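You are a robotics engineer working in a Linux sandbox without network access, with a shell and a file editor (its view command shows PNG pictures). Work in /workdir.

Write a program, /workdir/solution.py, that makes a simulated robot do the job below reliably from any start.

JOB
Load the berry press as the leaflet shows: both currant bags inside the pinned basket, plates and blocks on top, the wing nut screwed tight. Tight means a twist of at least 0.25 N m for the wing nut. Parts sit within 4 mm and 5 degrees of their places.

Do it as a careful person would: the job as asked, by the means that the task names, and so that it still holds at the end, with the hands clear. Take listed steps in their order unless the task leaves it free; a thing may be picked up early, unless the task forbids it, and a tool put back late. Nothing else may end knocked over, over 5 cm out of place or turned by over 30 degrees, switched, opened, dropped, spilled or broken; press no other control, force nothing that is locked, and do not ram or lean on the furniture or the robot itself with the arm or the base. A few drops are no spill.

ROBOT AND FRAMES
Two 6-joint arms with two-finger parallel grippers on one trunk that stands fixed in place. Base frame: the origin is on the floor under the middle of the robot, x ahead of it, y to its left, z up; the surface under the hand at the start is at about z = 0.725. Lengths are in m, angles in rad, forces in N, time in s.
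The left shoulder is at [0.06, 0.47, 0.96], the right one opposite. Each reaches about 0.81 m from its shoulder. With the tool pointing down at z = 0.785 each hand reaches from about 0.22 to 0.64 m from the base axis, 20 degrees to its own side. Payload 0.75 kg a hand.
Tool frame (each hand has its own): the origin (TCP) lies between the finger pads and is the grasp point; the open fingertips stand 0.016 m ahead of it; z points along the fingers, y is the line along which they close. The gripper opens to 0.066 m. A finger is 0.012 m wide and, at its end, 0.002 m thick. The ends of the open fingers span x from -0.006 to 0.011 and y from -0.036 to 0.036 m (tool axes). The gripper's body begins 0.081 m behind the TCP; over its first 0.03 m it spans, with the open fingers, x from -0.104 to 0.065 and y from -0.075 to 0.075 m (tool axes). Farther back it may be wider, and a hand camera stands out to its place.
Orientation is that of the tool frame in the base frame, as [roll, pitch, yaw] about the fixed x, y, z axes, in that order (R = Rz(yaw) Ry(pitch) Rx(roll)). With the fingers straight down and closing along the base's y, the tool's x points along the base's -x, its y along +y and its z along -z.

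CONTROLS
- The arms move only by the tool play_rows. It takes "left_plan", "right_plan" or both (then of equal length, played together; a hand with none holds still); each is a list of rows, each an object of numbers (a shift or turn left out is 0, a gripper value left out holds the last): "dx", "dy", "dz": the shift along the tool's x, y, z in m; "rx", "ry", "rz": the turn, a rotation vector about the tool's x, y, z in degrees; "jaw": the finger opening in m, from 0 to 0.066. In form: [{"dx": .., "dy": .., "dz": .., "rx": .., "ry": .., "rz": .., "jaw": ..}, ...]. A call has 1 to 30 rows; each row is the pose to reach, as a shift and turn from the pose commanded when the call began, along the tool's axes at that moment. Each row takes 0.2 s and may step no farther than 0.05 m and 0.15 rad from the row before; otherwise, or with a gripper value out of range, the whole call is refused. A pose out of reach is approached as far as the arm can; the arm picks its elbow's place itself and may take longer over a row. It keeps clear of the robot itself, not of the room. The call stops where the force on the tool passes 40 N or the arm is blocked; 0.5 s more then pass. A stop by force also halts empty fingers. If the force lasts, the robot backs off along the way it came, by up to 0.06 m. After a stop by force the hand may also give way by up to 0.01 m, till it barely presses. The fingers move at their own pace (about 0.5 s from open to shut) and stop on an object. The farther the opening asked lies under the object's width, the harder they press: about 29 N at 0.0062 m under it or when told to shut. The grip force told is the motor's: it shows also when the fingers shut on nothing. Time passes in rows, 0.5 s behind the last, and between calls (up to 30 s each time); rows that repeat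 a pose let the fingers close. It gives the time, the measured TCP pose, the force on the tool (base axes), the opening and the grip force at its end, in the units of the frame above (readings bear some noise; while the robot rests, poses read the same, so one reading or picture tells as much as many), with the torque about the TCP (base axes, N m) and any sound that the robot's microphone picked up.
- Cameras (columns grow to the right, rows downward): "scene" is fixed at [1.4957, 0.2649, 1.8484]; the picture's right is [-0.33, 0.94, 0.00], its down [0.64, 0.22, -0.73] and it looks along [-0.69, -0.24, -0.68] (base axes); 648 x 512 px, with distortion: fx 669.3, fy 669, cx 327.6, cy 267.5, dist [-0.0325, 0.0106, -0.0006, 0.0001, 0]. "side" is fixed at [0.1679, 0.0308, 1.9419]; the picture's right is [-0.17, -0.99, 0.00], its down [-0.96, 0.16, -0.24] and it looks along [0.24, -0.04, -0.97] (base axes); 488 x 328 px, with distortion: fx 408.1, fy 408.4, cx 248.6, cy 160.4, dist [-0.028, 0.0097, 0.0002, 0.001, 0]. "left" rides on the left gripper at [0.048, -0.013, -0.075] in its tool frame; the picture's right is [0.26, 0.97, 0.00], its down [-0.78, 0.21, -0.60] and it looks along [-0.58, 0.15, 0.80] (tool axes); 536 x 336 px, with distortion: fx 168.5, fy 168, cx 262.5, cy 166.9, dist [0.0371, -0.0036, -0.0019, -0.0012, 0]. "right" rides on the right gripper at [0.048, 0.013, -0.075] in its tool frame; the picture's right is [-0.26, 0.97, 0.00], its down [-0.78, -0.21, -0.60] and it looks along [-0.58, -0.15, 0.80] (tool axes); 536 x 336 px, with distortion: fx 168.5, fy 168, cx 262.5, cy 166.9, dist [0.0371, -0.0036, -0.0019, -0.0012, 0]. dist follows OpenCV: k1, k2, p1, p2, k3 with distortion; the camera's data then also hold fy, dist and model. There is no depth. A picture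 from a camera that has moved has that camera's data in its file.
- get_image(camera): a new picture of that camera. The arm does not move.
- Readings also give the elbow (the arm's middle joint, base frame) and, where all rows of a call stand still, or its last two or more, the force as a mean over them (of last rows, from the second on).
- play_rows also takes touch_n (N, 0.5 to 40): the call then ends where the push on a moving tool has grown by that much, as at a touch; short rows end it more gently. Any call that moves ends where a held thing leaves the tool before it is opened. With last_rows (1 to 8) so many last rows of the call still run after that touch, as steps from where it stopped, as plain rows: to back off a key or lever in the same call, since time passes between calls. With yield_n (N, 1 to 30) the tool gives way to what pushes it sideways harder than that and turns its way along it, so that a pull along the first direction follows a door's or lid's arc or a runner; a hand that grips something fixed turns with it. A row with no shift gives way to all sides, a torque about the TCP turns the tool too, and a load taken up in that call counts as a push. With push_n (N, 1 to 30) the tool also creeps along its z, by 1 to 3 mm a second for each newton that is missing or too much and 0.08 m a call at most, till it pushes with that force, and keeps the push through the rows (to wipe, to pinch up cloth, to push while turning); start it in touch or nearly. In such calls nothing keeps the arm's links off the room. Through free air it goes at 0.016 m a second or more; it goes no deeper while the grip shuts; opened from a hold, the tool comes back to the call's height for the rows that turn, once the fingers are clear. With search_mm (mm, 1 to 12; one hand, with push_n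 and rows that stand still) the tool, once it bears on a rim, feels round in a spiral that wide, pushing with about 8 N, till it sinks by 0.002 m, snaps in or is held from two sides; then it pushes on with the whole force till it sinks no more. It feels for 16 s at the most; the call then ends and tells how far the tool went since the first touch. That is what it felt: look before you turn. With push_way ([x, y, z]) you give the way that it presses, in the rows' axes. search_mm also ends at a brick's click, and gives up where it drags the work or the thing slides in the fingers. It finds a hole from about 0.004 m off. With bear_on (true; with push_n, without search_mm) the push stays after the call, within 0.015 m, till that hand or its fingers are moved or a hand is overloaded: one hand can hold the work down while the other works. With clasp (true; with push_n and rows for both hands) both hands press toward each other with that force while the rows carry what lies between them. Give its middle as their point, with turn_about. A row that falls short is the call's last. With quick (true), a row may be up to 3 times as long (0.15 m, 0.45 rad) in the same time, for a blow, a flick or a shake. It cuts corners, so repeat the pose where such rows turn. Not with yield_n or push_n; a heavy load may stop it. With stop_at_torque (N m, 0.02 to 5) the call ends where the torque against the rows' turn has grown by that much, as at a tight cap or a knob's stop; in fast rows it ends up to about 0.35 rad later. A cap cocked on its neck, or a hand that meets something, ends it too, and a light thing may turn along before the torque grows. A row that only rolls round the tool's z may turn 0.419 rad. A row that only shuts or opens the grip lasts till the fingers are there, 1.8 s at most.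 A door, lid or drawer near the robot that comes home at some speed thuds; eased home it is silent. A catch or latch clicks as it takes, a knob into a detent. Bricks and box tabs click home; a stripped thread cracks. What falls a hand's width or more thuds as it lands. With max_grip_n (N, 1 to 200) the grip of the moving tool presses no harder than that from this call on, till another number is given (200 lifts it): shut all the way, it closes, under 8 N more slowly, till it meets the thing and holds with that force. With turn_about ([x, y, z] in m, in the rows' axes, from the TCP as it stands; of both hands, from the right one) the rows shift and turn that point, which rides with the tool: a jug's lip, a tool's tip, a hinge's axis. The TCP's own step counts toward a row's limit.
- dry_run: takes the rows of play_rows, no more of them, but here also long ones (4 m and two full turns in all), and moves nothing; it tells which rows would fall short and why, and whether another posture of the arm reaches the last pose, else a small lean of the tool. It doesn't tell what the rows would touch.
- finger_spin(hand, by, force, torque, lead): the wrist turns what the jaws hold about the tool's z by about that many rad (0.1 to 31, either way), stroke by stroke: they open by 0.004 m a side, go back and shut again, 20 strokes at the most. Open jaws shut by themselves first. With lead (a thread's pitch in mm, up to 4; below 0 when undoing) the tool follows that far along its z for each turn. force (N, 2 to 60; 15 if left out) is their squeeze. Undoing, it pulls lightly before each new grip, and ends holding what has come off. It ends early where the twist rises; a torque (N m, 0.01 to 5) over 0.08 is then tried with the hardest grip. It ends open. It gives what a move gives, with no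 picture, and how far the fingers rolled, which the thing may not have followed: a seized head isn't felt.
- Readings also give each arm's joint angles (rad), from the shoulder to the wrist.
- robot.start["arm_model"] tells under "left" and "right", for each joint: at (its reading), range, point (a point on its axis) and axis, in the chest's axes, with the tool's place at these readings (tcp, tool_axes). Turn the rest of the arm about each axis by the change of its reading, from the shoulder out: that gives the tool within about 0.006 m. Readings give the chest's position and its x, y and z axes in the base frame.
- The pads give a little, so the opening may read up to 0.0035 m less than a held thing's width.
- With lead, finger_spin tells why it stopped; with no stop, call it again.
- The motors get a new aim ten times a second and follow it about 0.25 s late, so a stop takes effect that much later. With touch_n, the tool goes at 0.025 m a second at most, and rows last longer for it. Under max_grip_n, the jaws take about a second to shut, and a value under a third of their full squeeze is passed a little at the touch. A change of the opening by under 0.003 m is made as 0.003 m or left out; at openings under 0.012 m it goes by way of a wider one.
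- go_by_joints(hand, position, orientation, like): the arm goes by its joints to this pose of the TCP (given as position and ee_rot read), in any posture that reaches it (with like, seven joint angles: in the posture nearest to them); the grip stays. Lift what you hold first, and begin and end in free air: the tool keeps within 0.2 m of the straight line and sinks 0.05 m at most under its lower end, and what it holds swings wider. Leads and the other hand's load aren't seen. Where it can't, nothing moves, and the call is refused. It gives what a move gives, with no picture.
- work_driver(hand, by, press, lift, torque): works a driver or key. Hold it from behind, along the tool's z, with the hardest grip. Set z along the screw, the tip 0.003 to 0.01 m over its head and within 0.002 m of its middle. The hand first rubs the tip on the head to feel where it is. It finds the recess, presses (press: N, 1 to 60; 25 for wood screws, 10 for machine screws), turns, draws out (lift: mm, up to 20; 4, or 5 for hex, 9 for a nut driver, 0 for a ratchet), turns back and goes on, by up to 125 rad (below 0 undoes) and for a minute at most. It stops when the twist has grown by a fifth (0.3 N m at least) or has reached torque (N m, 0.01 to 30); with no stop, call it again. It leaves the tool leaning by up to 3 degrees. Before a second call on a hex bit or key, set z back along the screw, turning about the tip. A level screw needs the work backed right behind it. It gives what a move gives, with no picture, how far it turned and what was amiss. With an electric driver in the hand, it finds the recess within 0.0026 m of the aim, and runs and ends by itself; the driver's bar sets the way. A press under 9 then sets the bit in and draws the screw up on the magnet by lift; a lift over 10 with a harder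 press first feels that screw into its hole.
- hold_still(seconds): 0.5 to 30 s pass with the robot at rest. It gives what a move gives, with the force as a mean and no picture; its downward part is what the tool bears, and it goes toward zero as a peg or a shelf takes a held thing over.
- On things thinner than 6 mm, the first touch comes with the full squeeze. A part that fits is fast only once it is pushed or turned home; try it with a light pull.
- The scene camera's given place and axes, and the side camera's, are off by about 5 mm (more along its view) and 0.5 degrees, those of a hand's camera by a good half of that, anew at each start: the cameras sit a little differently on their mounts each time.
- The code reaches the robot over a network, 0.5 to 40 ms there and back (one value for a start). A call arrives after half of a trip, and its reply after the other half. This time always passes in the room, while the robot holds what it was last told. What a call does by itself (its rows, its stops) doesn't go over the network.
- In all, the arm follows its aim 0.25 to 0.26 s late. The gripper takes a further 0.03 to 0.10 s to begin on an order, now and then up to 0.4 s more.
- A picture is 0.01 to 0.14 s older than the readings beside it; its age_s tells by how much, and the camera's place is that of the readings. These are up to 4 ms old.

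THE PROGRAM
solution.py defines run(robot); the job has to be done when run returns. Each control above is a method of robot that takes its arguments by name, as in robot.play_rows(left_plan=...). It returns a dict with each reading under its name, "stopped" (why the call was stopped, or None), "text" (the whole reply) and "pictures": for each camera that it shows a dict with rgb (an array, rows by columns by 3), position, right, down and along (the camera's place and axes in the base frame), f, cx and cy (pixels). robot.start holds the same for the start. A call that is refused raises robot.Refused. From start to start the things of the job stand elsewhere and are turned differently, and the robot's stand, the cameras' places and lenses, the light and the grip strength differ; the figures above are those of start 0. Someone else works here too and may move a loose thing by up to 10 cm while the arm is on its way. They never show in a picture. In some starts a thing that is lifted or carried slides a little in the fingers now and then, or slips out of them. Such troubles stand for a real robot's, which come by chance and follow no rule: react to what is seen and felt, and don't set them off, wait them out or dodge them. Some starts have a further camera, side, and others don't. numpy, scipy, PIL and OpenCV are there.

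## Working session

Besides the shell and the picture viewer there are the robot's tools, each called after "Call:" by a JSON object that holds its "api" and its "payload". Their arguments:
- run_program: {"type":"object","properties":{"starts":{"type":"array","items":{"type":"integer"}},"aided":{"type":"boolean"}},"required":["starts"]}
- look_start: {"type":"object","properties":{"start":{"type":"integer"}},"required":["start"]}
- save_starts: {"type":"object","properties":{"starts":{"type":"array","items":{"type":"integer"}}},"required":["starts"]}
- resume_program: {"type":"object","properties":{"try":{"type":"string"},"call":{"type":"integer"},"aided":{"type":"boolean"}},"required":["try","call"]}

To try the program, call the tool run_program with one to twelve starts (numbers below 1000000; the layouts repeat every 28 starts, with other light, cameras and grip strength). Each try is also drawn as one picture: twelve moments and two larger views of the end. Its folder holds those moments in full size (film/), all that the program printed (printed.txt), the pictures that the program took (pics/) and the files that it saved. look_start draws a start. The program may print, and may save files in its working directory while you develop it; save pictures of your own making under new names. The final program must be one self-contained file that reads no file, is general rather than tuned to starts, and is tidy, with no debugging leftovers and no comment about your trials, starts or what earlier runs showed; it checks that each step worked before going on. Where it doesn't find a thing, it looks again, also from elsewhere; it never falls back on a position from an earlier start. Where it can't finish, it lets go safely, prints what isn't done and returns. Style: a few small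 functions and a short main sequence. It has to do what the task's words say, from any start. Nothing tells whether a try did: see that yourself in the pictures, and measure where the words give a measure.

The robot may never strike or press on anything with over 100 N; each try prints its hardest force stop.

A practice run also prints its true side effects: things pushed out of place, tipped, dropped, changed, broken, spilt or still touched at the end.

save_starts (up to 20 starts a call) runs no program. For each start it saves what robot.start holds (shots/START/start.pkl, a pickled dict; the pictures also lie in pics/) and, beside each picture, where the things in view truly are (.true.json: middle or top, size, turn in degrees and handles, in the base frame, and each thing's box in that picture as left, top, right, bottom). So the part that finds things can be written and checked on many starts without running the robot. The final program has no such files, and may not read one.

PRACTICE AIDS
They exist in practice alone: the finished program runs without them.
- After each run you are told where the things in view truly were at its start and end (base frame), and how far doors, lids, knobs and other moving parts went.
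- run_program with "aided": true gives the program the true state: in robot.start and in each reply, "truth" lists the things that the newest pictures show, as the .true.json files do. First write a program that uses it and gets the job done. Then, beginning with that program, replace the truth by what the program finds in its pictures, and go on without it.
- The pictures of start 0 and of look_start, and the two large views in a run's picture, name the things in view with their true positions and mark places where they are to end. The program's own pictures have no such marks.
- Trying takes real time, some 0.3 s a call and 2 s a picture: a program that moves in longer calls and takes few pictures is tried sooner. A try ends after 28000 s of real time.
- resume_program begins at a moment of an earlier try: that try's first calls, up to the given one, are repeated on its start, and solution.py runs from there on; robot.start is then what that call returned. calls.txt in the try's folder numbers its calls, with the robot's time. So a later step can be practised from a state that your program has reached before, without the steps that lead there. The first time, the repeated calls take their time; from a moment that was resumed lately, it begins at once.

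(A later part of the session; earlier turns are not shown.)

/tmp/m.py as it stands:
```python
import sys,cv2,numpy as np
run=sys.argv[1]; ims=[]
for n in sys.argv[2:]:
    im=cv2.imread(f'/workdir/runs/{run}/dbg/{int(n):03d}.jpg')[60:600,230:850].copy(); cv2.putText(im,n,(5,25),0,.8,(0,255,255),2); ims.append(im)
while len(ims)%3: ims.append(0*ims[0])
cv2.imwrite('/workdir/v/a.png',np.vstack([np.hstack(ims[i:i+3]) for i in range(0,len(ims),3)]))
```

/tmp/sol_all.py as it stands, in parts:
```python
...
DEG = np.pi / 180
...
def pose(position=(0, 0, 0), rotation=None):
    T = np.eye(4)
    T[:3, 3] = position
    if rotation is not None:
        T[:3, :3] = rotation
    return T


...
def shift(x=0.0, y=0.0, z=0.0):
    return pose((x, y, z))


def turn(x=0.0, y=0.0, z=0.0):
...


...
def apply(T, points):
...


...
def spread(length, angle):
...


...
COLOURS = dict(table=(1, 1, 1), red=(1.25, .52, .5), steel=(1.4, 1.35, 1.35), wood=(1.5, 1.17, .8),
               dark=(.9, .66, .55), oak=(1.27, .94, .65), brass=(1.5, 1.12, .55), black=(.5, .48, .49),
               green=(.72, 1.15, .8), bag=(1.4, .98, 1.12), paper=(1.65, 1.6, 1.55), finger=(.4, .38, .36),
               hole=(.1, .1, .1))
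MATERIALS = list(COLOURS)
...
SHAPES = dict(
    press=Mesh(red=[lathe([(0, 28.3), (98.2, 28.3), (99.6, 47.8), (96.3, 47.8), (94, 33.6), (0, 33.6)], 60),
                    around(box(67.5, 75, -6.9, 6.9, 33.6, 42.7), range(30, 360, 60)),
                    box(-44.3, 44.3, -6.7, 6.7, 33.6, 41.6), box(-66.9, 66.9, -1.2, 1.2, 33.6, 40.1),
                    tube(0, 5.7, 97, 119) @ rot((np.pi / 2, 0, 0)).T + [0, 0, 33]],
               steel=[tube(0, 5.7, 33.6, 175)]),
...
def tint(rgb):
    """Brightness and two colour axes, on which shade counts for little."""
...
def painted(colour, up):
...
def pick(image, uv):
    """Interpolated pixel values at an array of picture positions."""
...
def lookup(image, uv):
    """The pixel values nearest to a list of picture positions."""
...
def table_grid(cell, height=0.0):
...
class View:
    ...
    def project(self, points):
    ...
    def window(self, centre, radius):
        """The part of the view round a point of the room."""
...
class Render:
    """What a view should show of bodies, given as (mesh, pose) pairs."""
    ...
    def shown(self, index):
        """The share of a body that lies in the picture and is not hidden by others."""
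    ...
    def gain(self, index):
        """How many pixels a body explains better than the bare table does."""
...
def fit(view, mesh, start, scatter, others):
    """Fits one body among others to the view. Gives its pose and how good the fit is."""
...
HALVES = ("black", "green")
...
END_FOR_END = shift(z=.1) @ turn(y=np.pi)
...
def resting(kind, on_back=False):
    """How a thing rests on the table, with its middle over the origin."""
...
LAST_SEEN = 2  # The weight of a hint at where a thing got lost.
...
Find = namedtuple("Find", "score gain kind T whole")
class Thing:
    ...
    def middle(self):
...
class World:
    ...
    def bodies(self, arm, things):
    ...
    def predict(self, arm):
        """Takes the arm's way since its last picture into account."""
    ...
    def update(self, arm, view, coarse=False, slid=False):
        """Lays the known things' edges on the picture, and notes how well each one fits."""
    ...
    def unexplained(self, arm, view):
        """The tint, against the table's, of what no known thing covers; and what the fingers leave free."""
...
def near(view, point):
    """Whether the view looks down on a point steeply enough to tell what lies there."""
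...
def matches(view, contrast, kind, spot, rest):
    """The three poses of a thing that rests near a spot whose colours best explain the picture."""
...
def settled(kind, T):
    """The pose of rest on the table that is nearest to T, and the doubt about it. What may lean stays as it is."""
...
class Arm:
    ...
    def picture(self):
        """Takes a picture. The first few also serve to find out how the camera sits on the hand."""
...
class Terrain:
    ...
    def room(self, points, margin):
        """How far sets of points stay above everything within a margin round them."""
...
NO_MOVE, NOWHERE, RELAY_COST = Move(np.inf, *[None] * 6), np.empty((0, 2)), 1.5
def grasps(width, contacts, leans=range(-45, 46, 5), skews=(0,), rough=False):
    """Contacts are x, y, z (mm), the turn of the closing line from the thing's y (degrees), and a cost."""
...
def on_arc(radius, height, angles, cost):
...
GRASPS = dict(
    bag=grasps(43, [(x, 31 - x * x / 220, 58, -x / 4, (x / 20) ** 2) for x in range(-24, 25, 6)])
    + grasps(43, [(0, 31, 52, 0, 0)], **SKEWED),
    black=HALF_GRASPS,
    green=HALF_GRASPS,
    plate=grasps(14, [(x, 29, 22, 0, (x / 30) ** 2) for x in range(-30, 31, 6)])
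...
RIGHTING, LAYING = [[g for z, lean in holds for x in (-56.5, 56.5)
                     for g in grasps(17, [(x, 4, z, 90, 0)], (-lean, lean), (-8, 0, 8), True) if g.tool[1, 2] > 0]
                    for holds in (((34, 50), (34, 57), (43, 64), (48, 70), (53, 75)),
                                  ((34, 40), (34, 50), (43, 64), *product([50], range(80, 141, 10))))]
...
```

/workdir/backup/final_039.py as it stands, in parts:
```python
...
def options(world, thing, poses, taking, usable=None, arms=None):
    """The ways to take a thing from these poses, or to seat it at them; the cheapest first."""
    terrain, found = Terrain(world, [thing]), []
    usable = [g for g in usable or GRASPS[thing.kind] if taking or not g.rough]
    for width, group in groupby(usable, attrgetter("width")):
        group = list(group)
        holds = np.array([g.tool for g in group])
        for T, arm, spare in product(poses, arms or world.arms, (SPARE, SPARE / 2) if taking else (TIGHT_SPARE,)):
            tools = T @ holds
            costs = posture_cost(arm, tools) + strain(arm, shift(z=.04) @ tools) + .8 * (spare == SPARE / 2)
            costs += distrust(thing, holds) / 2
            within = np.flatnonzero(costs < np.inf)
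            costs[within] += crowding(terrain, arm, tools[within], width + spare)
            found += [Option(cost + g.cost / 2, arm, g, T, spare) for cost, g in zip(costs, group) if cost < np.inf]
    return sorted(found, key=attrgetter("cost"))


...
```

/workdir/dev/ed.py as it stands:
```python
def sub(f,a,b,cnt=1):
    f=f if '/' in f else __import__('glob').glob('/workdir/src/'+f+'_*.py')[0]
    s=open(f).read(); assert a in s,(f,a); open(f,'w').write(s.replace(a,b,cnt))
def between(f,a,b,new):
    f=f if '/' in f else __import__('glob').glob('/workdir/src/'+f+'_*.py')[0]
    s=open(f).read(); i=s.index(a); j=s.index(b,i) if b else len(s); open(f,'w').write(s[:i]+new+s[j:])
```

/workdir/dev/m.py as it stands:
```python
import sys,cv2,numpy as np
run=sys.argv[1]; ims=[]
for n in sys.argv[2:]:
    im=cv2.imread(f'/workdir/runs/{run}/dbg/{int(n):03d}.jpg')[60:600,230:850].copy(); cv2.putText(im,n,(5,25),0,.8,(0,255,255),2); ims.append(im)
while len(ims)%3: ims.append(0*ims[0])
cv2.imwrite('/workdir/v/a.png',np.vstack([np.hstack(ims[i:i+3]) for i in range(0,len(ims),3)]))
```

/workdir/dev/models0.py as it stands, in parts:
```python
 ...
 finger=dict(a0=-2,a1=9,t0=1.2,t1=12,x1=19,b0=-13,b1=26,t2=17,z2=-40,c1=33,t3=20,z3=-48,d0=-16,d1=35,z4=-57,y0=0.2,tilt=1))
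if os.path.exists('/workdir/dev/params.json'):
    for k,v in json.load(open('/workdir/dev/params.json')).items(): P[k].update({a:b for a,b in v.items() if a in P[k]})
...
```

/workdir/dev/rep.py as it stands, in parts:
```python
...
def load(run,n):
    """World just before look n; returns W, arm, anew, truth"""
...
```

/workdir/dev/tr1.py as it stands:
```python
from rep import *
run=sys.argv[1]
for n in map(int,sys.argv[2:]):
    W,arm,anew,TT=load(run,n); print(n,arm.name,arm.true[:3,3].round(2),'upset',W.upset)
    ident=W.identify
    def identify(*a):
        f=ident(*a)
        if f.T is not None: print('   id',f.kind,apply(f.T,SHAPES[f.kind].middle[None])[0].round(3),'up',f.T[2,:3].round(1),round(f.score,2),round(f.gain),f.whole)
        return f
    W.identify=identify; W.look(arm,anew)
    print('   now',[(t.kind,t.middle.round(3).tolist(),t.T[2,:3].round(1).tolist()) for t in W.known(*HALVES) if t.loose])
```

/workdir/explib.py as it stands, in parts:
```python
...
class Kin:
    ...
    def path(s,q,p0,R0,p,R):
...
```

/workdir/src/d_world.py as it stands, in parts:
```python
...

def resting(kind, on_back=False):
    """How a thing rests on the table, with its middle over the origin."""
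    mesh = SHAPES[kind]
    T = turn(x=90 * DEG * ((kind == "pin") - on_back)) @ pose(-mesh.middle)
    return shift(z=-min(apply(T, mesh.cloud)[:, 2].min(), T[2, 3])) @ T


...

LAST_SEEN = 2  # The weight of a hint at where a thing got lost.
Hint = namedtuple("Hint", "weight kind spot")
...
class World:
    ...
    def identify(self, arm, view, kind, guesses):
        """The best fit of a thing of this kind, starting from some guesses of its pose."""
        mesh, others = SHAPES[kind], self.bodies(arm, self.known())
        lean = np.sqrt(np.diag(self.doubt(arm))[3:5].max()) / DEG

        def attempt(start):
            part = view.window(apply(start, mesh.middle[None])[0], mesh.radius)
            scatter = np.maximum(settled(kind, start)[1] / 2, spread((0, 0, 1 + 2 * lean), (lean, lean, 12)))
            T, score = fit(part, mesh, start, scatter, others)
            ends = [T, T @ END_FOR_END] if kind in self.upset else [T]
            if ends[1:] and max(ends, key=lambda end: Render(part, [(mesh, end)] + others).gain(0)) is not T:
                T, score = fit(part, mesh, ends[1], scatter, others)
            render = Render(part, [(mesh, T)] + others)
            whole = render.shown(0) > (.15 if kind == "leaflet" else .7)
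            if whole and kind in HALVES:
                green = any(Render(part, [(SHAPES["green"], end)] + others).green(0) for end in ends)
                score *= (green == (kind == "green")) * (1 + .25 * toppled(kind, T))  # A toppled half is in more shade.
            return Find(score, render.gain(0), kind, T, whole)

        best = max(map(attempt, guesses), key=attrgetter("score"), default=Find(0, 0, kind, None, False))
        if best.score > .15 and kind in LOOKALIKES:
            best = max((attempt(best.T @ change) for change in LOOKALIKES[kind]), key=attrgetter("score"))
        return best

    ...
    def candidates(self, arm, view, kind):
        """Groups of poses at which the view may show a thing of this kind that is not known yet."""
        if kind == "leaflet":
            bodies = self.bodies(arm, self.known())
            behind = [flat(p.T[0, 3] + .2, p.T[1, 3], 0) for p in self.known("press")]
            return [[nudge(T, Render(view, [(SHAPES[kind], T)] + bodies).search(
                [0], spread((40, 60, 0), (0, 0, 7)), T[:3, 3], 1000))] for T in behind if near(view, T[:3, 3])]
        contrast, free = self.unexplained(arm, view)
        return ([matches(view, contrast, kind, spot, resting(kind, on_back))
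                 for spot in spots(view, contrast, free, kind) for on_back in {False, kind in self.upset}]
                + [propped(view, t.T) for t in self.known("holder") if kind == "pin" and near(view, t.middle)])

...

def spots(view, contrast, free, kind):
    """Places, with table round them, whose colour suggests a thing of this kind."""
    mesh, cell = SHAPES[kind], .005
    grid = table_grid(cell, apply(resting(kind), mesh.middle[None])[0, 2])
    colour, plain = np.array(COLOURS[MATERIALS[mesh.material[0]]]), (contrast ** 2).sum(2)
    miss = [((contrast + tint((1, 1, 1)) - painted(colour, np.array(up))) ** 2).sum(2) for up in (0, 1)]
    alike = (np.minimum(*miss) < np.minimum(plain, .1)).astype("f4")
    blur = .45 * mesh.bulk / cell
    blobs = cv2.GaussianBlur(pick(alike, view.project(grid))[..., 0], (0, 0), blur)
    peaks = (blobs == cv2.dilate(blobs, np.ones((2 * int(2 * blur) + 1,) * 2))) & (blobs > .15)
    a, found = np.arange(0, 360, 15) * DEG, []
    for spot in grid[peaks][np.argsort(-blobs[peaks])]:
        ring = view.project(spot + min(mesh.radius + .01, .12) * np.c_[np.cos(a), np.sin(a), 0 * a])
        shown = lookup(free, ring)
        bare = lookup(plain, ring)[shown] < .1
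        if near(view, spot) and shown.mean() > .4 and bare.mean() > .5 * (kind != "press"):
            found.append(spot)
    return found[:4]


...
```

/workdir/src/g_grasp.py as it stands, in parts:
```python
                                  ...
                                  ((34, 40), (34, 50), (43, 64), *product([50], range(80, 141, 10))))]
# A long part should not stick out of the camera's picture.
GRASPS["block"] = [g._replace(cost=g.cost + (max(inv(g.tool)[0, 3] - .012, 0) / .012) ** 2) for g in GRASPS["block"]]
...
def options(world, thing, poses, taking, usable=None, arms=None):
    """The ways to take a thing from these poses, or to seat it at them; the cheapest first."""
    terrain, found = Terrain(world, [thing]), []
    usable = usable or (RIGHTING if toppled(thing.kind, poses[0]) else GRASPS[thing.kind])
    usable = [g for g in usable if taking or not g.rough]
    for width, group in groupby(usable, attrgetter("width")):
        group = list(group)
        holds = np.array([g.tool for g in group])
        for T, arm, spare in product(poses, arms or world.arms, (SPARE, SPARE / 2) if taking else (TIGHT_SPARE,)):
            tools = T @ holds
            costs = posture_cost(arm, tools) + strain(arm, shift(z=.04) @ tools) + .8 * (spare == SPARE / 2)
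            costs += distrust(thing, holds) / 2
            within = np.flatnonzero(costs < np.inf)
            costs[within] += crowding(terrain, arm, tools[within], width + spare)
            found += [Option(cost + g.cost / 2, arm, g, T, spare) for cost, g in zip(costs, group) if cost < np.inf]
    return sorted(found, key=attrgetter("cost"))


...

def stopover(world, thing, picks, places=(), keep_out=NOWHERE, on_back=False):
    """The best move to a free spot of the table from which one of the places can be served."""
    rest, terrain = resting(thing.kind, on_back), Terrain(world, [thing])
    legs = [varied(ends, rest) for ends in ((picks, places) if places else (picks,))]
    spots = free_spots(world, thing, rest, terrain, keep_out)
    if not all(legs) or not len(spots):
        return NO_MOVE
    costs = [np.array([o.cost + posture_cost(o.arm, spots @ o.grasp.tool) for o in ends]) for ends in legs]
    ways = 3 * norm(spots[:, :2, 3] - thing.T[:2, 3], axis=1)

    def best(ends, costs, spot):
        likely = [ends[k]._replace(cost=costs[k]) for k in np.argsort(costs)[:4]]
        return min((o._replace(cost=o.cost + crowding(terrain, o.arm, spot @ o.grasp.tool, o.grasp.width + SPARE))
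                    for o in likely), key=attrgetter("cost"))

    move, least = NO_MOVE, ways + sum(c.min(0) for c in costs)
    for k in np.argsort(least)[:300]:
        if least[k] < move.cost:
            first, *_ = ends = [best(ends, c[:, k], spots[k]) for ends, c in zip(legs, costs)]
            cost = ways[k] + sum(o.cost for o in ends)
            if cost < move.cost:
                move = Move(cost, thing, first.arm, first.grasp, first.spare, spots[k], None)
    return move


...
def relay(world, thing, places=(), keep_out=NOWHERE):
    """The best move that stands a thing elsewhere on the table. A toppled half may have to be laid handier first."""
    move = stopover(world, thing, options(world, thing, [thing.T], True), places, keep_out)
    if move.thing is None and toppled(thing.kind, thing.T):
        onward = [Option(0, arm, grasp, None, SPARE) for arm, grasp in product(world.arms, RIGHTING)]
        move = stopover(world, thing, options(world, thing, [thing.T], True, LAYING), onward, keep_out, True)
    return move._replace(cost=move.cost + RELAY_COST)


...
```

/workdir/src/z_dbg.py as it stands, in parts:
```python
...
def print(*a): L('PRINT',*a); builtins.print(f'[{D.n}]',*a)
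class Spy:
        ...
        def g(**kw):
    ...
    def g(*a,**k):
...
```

View /workdir/v/a.png

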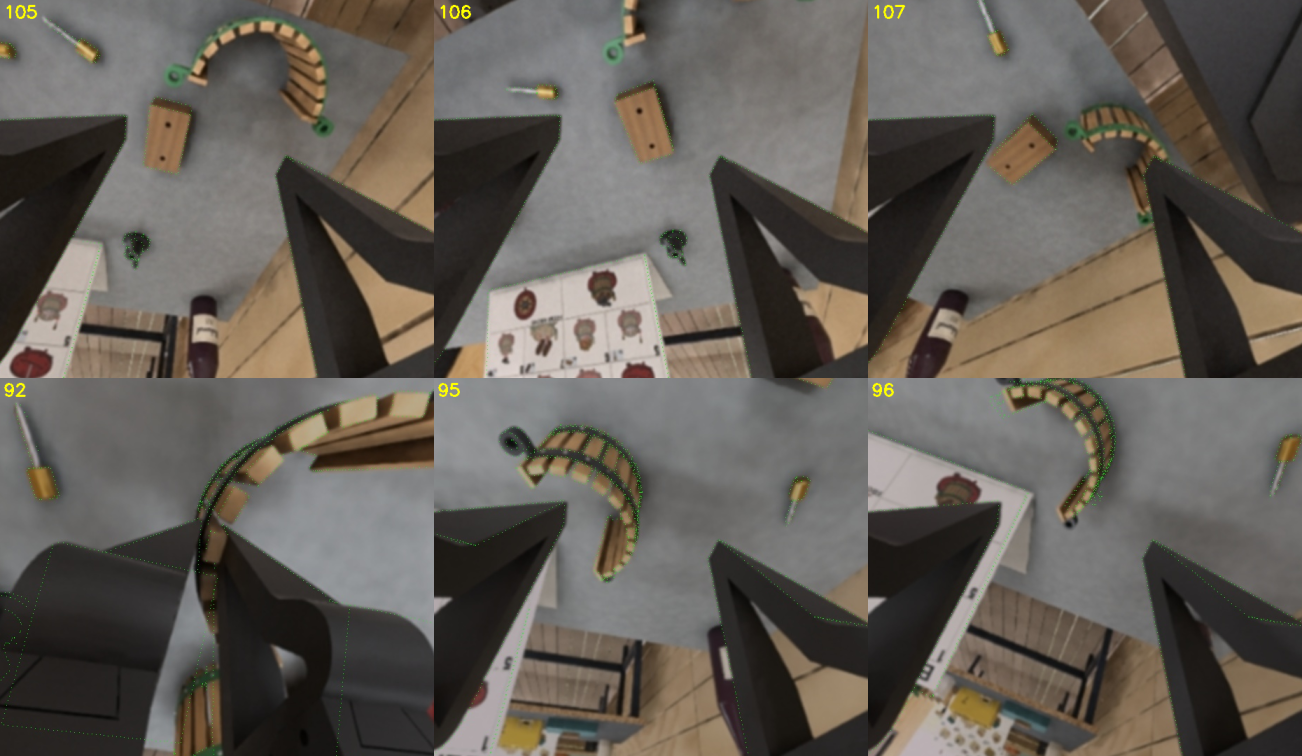

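```bash
cd /workdir; cat > /tmp/e.py <<'EOF'
import sys; sys.path.insert(0,'/workdir/dev')
from ed import *
between('d','def resting(','LAST_SEEN = 2','''def resting(kind, tilt=0):
    """How a thing rests on the table, with its middle over the origin. A basket half may be tilted back (degrees)."""
    mesh = SHAPES[kind]
    T = turn(x=(90 * (kind == "pin") - tilt) * DEG) @ pose(-mesh.middle)
    return shift(z=-min(apply(T, mesh.cloud)[:, 2].min(), T[2, 3])) @ T


def toppled(kind, T):
    """Whether this is a basket half that leans far over, lies on its back or stands on its head."""
    return kind in HALVES and T[2, 2] < .87


''')
between('d','        def attempt(start):','        best = max(map(attempt','''        ends = [np.eye(4), END_FOR_END] if kind in self.upset else [np.eye(4)]

        def attempt(start):
            part = view.window(apply(start, mesh.middle[None])[0], mesh.radius)
            scatter = np.maximum(settled(kind, start)[1] / 2, spread((0, 0, 1 + 2 * lean), (lean, lean, 12)))
            T, score = fit(part, mesh, start, scatter, others)
            render = max((Render(part, [(mesh, T @ end)] + others) for end in ends), key=lambda render: render.gain(0))
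            whole = render.shown(0) > (.15 if kind == "leaflet" else .7)
            if whole and kind in HALVES:
                green = any(Render(part, [(SHAPES["green"], T @ end)] + others).green(0) for end in ends)
                score *= (green == (kind == "green")) * (1 + .25 * (T[2, 1] < -.5))  # On its back it is in more shade.
            return Find(score, render.gain(0), kind, render.bodies[0][1], whole)

''')
sub('d','''.max()) / DEG

        ends''','''.max()) / DEG
        ends''')
sub('d','''        return ([matches(view, contrast, kind, spot, resting(kind, on_back))
                 for spot in spots(view, contrast, free, kind) for on_back in {False, kind in self.upset}]''','''        tilts = (0, 48, 90) if kind in self.upset else (0,)
        return ([matches(view, contrast, kind, spot, resting(kind, tilt))
                 for spot in spots(view, contrast, free, kind) for tilt in tilts]''')
sub('g','keep_out=NOWHERE, on_back=False):','keep_out=NOWHERE, tilt=0):')
sub('g','resting(thing.kind, on_back), Terrain','resting(thing.kind, tilt), Terrain')
sub('g','onward, keep_out, True)','onward, keep_out, 90)')
EOF
python /tmp/e.py; cat > dev/sp.py <<'EOF'
from rep import *
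run,kind=sys.argv[1:3]; ims=[]
for n in map(int,sys.argv[3:]):
    W,arm,anew,TT=load(run,n); view=arm.picture(); W.predict(arm); W.update(arm,view,True)
    contrast,free=W.unexplained(arm,view); tc=[t['centre'] for k,T,t in TT if k==kind]
    mesh, cell = SHAPES[kind], .005
    grid = table_grid(cell, apply(resting(kind), mesh.middle[None])[0, 2])
    colour, plain = np.array(COLOURS[MATERIALS[mesh.material[0]]]), (contrast ** 2).sum(2)
    miss = [((contrast + tint((1, 1, 1)) - painted(colour, np.array(up))) ** 2).sum(2) for up in (0, 1)]
    alike = (np.minimum(*miss) < np.minimum(plain, .1)).astype("f4")
    blur = .45 * mesh.bulk / cell
    blobs = cv2.GaussianBlur(pick(alike, view.project(grid))[..., 0], (0, 0), blur)
    peaks = (blobs == cv2.dilate(blobs, np.ones((2 * int(2 * blur) + 1,) * 2))) & (blobs > .15)
    a=np.arange(0,360,15)*DEG; print(n,tc,'blob at truth',[blobs[np.unravel_index(norm(grid[...,:2]-c[:2],axis=2).argmin(),blobs.shape)].round(2) for c in tc])
    for spot,b in zip(grid[peaks],blobs[peaks]):
        if tc and norm(spot[:2]-tc[0][:2])<.1:
            ring = view.project(spot + min(mesh.radius + .01, .12) * np.c_[np.cos(a), np.sin(a), 0 * a]); shown = lookup(free, ring); bare = lookup(plain, ring)[shown] < .1
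            print('   ',spot.round(3),b.round(2),near(view,spot),shown.mean().round(2),bare.mean().round(2))
EOF
./py dev/sp.py 047_start3 green 105 107 109 110 111 | head -24
```

```text
105 [[0.269, 0.416, 0.775]] blob at truth [np.float32(0.17)]
107 [[0.269, 0.416, 0.775]] blob at truth [np.float32(0.24)]
109 [[0.269, 0.416, 0.775]] blob at truth [np.float32(0.05)]
110 [[0.269, 0.416, 0.775]] blob at truth [np.float32(0.0)]
111 [[0.269, 0.416, 0.775]] blob at truth [np.float32(0.0)]
```

```bash
cd /workdir; cat > /tmp/e.py <<'EOF'
import sys; sys.path.insert(0,'/workdir/dev')
from ed import *
sub('d','''        tilts = (0, 48, 90) if kind in self.upset else (0,)
        return ([matches(view, contrast, kind, spot, resting(kind, tilt))
                 for spot in spots(view, contrast, free, kind) for tilt in tilts]''','''        found, tilts = spots(view, contrast, free, kind), (0, 48, 90) if kind in self.upset else (0,)
        if any(hint[:2] == (LAST_SEEN, kind) for hint in self.hints):  # At the table's edge it blends with the room.
            table = table_top(contrast)
            found += [spot for spot in spots(view, contrast * table[..., None], free & table, kind)
                      if all(norm(spot - other) > .02 for other in found)]
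        return ([matches(view, contrast, kind, spot, resting(kind, tilt)) for spot in found for tilt in tilts]''')
sub('d','''def spots(view''','''def table_top(contrast):
    """The part of a picture that lies within the outline of the bare table."""
    plain = (contrast ** 2).sum(2)
    bare = cv2.morphologyEx(((plain > 0) & (plain < .1)).astype("u1"), cv2.MORPH_OPEN, np.ones((15, 15)))
    return (cv2.fillConvexPoly(bare, cv2.convexHull(cv2.findNonZero(bare)), 1) if bare.any() else bare) > 0


def spots(view''')
EOF
python /tmp/e.py; ./py dev/tr1.py 047_start3 105 107 | cut -c1-130; ./py dev/tr1.py 047_start4 96 | cut -c1-130;  ./py dev/tr1.py 047_start8 55 56 57 58| cut -c1-130; ./py dev/tr1.py 047_start0 84 85 86 87 | cut -c1-130
```

```text
105 left [0.29 0.37 0.98] upset {'black', 'green'}
   now []
107 left [0.26 0.31 0.98] upset {'black', 'green'}
   now []
96 left [0.58 0.22 0.98] upset {'black', 'green'}
   id black [0.61 0.16 0.78] up [0. 0. 1.] 0.55 1347 True
   id black [0.61 0.16 0.78] up [0. 0. 1.] 0.55 1346 True
   now [('black', [0.608, 0.164, 0.775], [0.0, -0.0, 1.0]), ('green', [0.379, 0.179, 0.775], [-0.0, 0.0, 1.0])]
55 left [0.52 0.1  0.92] upset {'black'}
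   id black [0.51 0.09 0.77] up [-0. -0.  1.] 0.1 461 True
   now [('green', [0.421, 0.199, 0.775], [0.0, 0.0, 1.0])]
56 left [0.46 0.12 0.97] upset {'black'}
   id black [0.5  0.12 0.78] up [-0.  0. -1.] 0.12 536 True
   now [('green', [0.42, 0.199, 0.775], [0.0, 0.0, 1.0])]
57 left [0.55 0.14 0.96] upset {'black'}
   id black [0.52 0.12 0.77] up [-0. -0.  1.] 0.13 658 True
   now [('green', [0.419, 0.199, 0.775], [0.0, 0.0, 1.0])]
58 right [ 0.52 -0.1   0.97] upset {'black'}
   now [('green', [0.419, 0.199, 0.775], [0.0, 0.0, 1.0])]
84 left [0.57 0.14 0.92] upset {'black', 'green'}
   id black [0.56 0.11 0.78] up [-0. -0. -1.] 0.11 446 True
   id black [0.56 0.11 0.78] up [ 0.1 -0.8 -0.6] 0.12 -22 True
   id black [0.58 0.12 0.76] up [ 0.1 -1.  -0. ] 0.13 66 True
   id green [0.57 0.11 0.78] up [-0. -0. -1.] 0.0 342 True
   id green [0.57 0.11 0.78] up [-0.1 -0.7 -0.7] 0.0 -1049 True
   id green [0.58 0.12 0.75] up [-0.1 -1.  -0. ] 0.0 -62 True
   now []
85 left [0.47 0.12 0.98] upset {'black', 'green'}
   id black [0.54 0.11 0.77] up [-0. -0. -1.] 0.12 282 True
   id black [0.53 0.16 0.79] up [-0.  -0.7 -0.7] 0.1 -72 True
   id black [0.56 0.13 0.76] up [ 0.1 -1.   0. ] 0.11 -137 True
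   id black [0.49 0.13 0.78] up [0. 0. 1.] 0.36 989 True
   id black [0.56 0.12 0.78] up [ 0.  -0.8 -0.6] 0.13 -260 True
   id green [0.52 0.14 0.78] up [ 0.  0. -1.] 0.0 -106 True
   id green [0.53 0.15 0.78] up [ 0.  -0.8  0.6] 0.0 -846 True
   id green [0.56 0.13 0.76] up [-0. -1.  0.] 0.0 -525 True
   id green [0.54 0.12 0.78] up [-0.  0. -1.] 0.0 488 True
   id green [0.56 0.12 0.78] up [-0.  -0.8 -0.6] 0.0 -251 True
   now []
86 left [0.55 0.14 0.96] upset {'black', 'green'}
   id black [0.57 0.11 0.77] up [-0. -0.  1.] 0.11 938 True
   id black [0.56 0.11 0.78] up [-0.1 -0.7  0.7] 0.11 477 True
   id black [0.58 0.11 0.76] up [ 0. -1.  0.] 0.12 359 True
   id green [0.57 0.1  0.77] up [ 0. -0. -1.] 0.0 517 True
   id green [0.56 0.11 0.78] up [-0.1 -0.8 -0.6] 0.0 -894 True
   id green [0.58 0.11 0.76] up [ 0. -1. -0.] 0.0 124 True
   now []
87 left [0.46 0.1  0.97] upset {'black', 'green'}
   id black [0.49 0.13 0.78] up [-0. -0. -1.] 0.22 675 True
   id black [0.51 0.16 0.77] up [ 0.  -0.8 -0.6] 0.1 -439 True
   id black [0.51 0.15 0.75] up [ 0. -1. -0.] 0.09 -822 True
   id green [0.48 0.13 0.78] up [-0.  0.  1.] 0.44 1343 True
   id green [0.52 0.16 0.77] up [ 0.  -0.8 -0.6] 0.0 -204 True
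   id green [0.54 0.14 0.76] up [-0. -1. -0.] 0.0 -590 True
   now [('green', [0.476, 0.13, 0.775], [-0.0, 0.0, 1.0])]
```

```bash
cd /workdir; python dev/m.py 047_start8 55 56 57; cp v/a.png v/b.png; python dev/m.py 047_start0 84 85 86; cat > /tmp/t.py <<'EOF'
from rep import *
ims=[]
for n in (105,107):
    W,arm,anew,TT=load('047_start3',n); view=arm.picture(); W.predict(arm); W.update(arm,view,True)
    contrast,free=W.unexplained(arm,view); tt=table_top(contrast)
    im=(view.rgb[...,::-1]*120).clip(0,255).astype('u1'); im[~tt,2]=255; ims.append(im); print(W.hints and [(h.weight,h.kind) for h in W.hints][:3])
a=np.vstack([cv2.imread('v/b.png'),cv2.imread('v/a.png')]); a=cv2.resize(a,None,fx=.6,fy=.6,interpolation=cv2.INTER_AREA); b=np.hstack(ims)
cv2.imwrite('v/a.png',np.vstack([a,np.pad(b,((0,0),(0,a.shape[1]-b.shape[1]),(0,0)))]))
EOF
./py /tmp/t.py
```

```text
[(2, 'green')]
[(2, 'green')]
```

View /workdir/v/a.png

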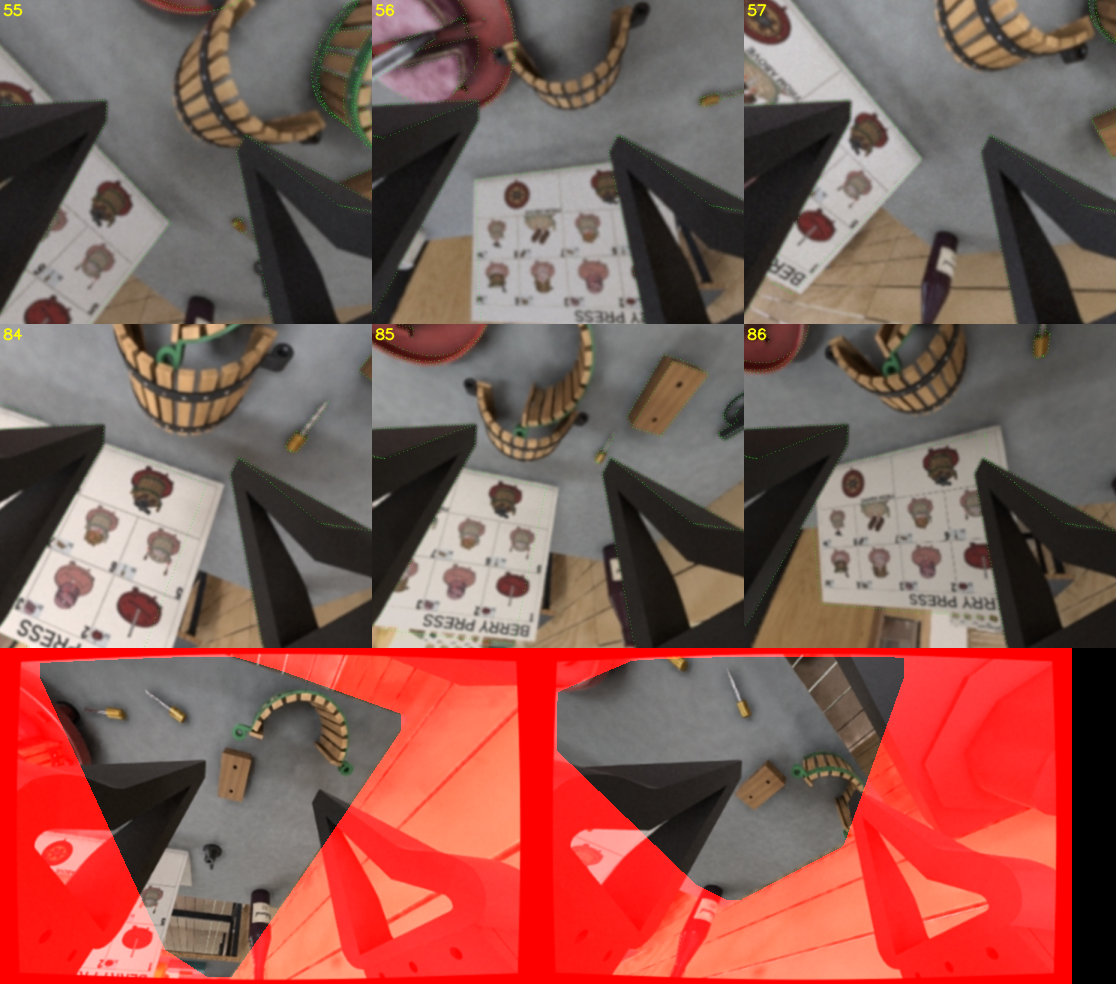

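```bash
cd /workdir; cat > /tmp/e.py <<'EOF'
import sys; sys.path.insert(0,'/workdir/dev')
from ed import *
sub('d','''spots(view, contrast, free, kind), (0, 48, 90) if''','''spots(view, contrast, free, kind, .15), (0, 90, -48) if''')
sub('d','free & table, kind)','free & table, kind, .08)')
sub('d','''def spots(view, contrast, free, kind):
    """Places, with table round them, whose colour suggests a thing of this kind."""''','''def spots(view, contrast, free, kind, least):
    """Places, with table round them, where at least a share of the colour suggests a thing of this kind."""''')
sub('d','(blobs > .15)','(blobs > least)')
sub('d','A basket half may be tilted back (degrees).','A half may be tilted back (degrees).')
sub('g','''    usable = usable or (RIGHTING if toppled(thing.kind, poses[0]) else GRASPS[thing.kind])
''','''    if not usable and toppled(thing.kind, poses[0]):
        usable = FLANKS if poses[0][2, 1] > 0 else RIGHTING
    usable = usable or GRASPS[thing.kind]
''')
sub('g','''# A long part should''','''FLANKS = grasps(8, on_arc(61, 88, (-60.8, 60.8), 60), rough=True)  # For a half that leans forward on something.
# A long part should''')
sub('g','''    usable = usable or GRASPS[thing.kind]
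    usable = [g for g in usable if taking or not g.rough]''','''    usable = [g for g in usable or GRASPS[thing.kind] if taking or not g.rough]''')
EOF
python /tmp/e.py; ./py dev/tr1.py 047_start3 105 107 | cut -c1-130;  ./py dev/tr1.py 047_start8 55 56 57| cut -c1-130 | grep -v " 0\.[01][0-9]* -\?[0-9]* [TF]"; ./py dev/tr1.py 047_start0 84 85 86 88 89 | cut -c1-130 | grep -v " 0\.[01][0-9]* -\?[0-9]* [TF]"
```

```text
105 left [0.29 0.37 0.98] upset {'green', 'black'}
   now []
107 left [0.26 0.31 0.98] upset {'green', 'black'}
   now []
55 left [0.52 0.1  0.92] upset {'black'}
   id black [0.52 0.12 0.78] up [-0.   0.7  0.7] 0.52 3570 True
   now [('black', [0.516, 0.122, 0.783], [-0.0, 0.7, 0.7]), ('green', [0.421, 0.199, 0.775], [0.0, 0.0, 1.0])]
56 left [0.46 0.12 0.97] upset {'black'}
   id black [0.51 0.12 0.78] up [0.  0.7 0.7] 0.46 1046 True
   now [('black', [0.514, 0.122, 0.785], [0.0, 0.7, 0.7]), ('green', [0.42, 0.199, 0.775], [0.0, 0.0, 1.0])]
57 left [0.55 0.14 0.96] upset {'black'}
   id black [0.52 0.12 0.78] up [-0.   0.7  0.7] 0.59 3299 False
   now [('green', [0.419, 0.199, 0.775], [0.0, 0.0, 1.0])]
84 left [0.57 0.14 0.92] upset {'black', 'green'}
   id black [0.58 0.1  0.78] up [0.  0.8 0.6] 0.55 3445 True
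   now [('black', [0.583, 0.103, 0.781], [0.0, 0.8, 0.6])]
85 left [0.47 0.12 0.98] upset {'black', 'green'}
   id black [0.58 0.1  0.78] up [-0.   0.8  0.6] 0.48 645 True
   id black [0.49 0.13 0.78] up [0. 0. 1.] 0.36 989 True
   id black [0.55 0.13 0.79] up [-0.5  0.7 -0.5] 0.23 439 True
   now [('black', [0.582, 0.103, 0.783], [-0.0, 0.8, 0.6])]
86 left [0.55 0.14 0.96] upset {'black', 'green'}
   id black [0.58 0.1  0.78] up [0.  0.8 0.6] 0.49 1901 True
   now [('black', [0.583, 0.103, 0.781], [0.0, 0.8, 0.6])]
88 left [0.52 0.18 0.97] upset {'black', 'green'}
   id black [0.58 0.1  0.78] up [0.  0.8 0.6] 0.5 1315 True
   now [('black', [0.583, 0.103, 0.782], [0.0, 0.8, 0.6]), ('green', [0.476, 0.129, 0.775], [-0.0, -0.0, 1.0])]
89 left [0.61 0.2  0.96] upset {'black', 'green'}
   id black [0.57 0.14 0.77] up [ 0. -0. -1.] 0.25 515 False
   now [('green', [0.476, 0.13, 0.775], [-0.0, -0.0, 1.0])]
```

```bash
cd /workdir; ls; ls runs | tail -40; wc -l src/*.py; du -sh /workdir
```

```text
__pycache__
backup
dev
explib.py
lg
lg.py
mk.sh
mont.py
pics
py
runs
shots
solution.py
src
start0
top.py
tr.py
v
043_start295
043_start296
043_start297
044_start291
045_start299
045_start300
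045_start301
045_start302
045_start303
045_start304
045_start305
045_start306
045_start307
045_start308
045_start309
045_start310
046_start0
046_start1
046_start10
046_start12
046_start15
046_start17
046_start21
046_start22
046_start5
046_start7
046_start8
046_start9
047_start0
047_start11
047_start12
047_start13
047_start15
047_start17
047_start2
047_start3
047_start4
047_start6
047_start7
047_start8
    86 src/a_geom.py
   124 src/b_shapes.py
   297 src/c_vision.py
   377 src/d_world.py
   187 src/e_arm.py
   113 src/f_plan.py
   207 src/g_grasp.py
   228 src/h_move.py
   257 src/i_job.py
    14 src/k_run.py
    19 src/t_ctl.py
    10 src/t_survey.py
    17 src/y_truth.py
    95 src/z_dbg.py
  2031 total
5.8G	/workdir
```

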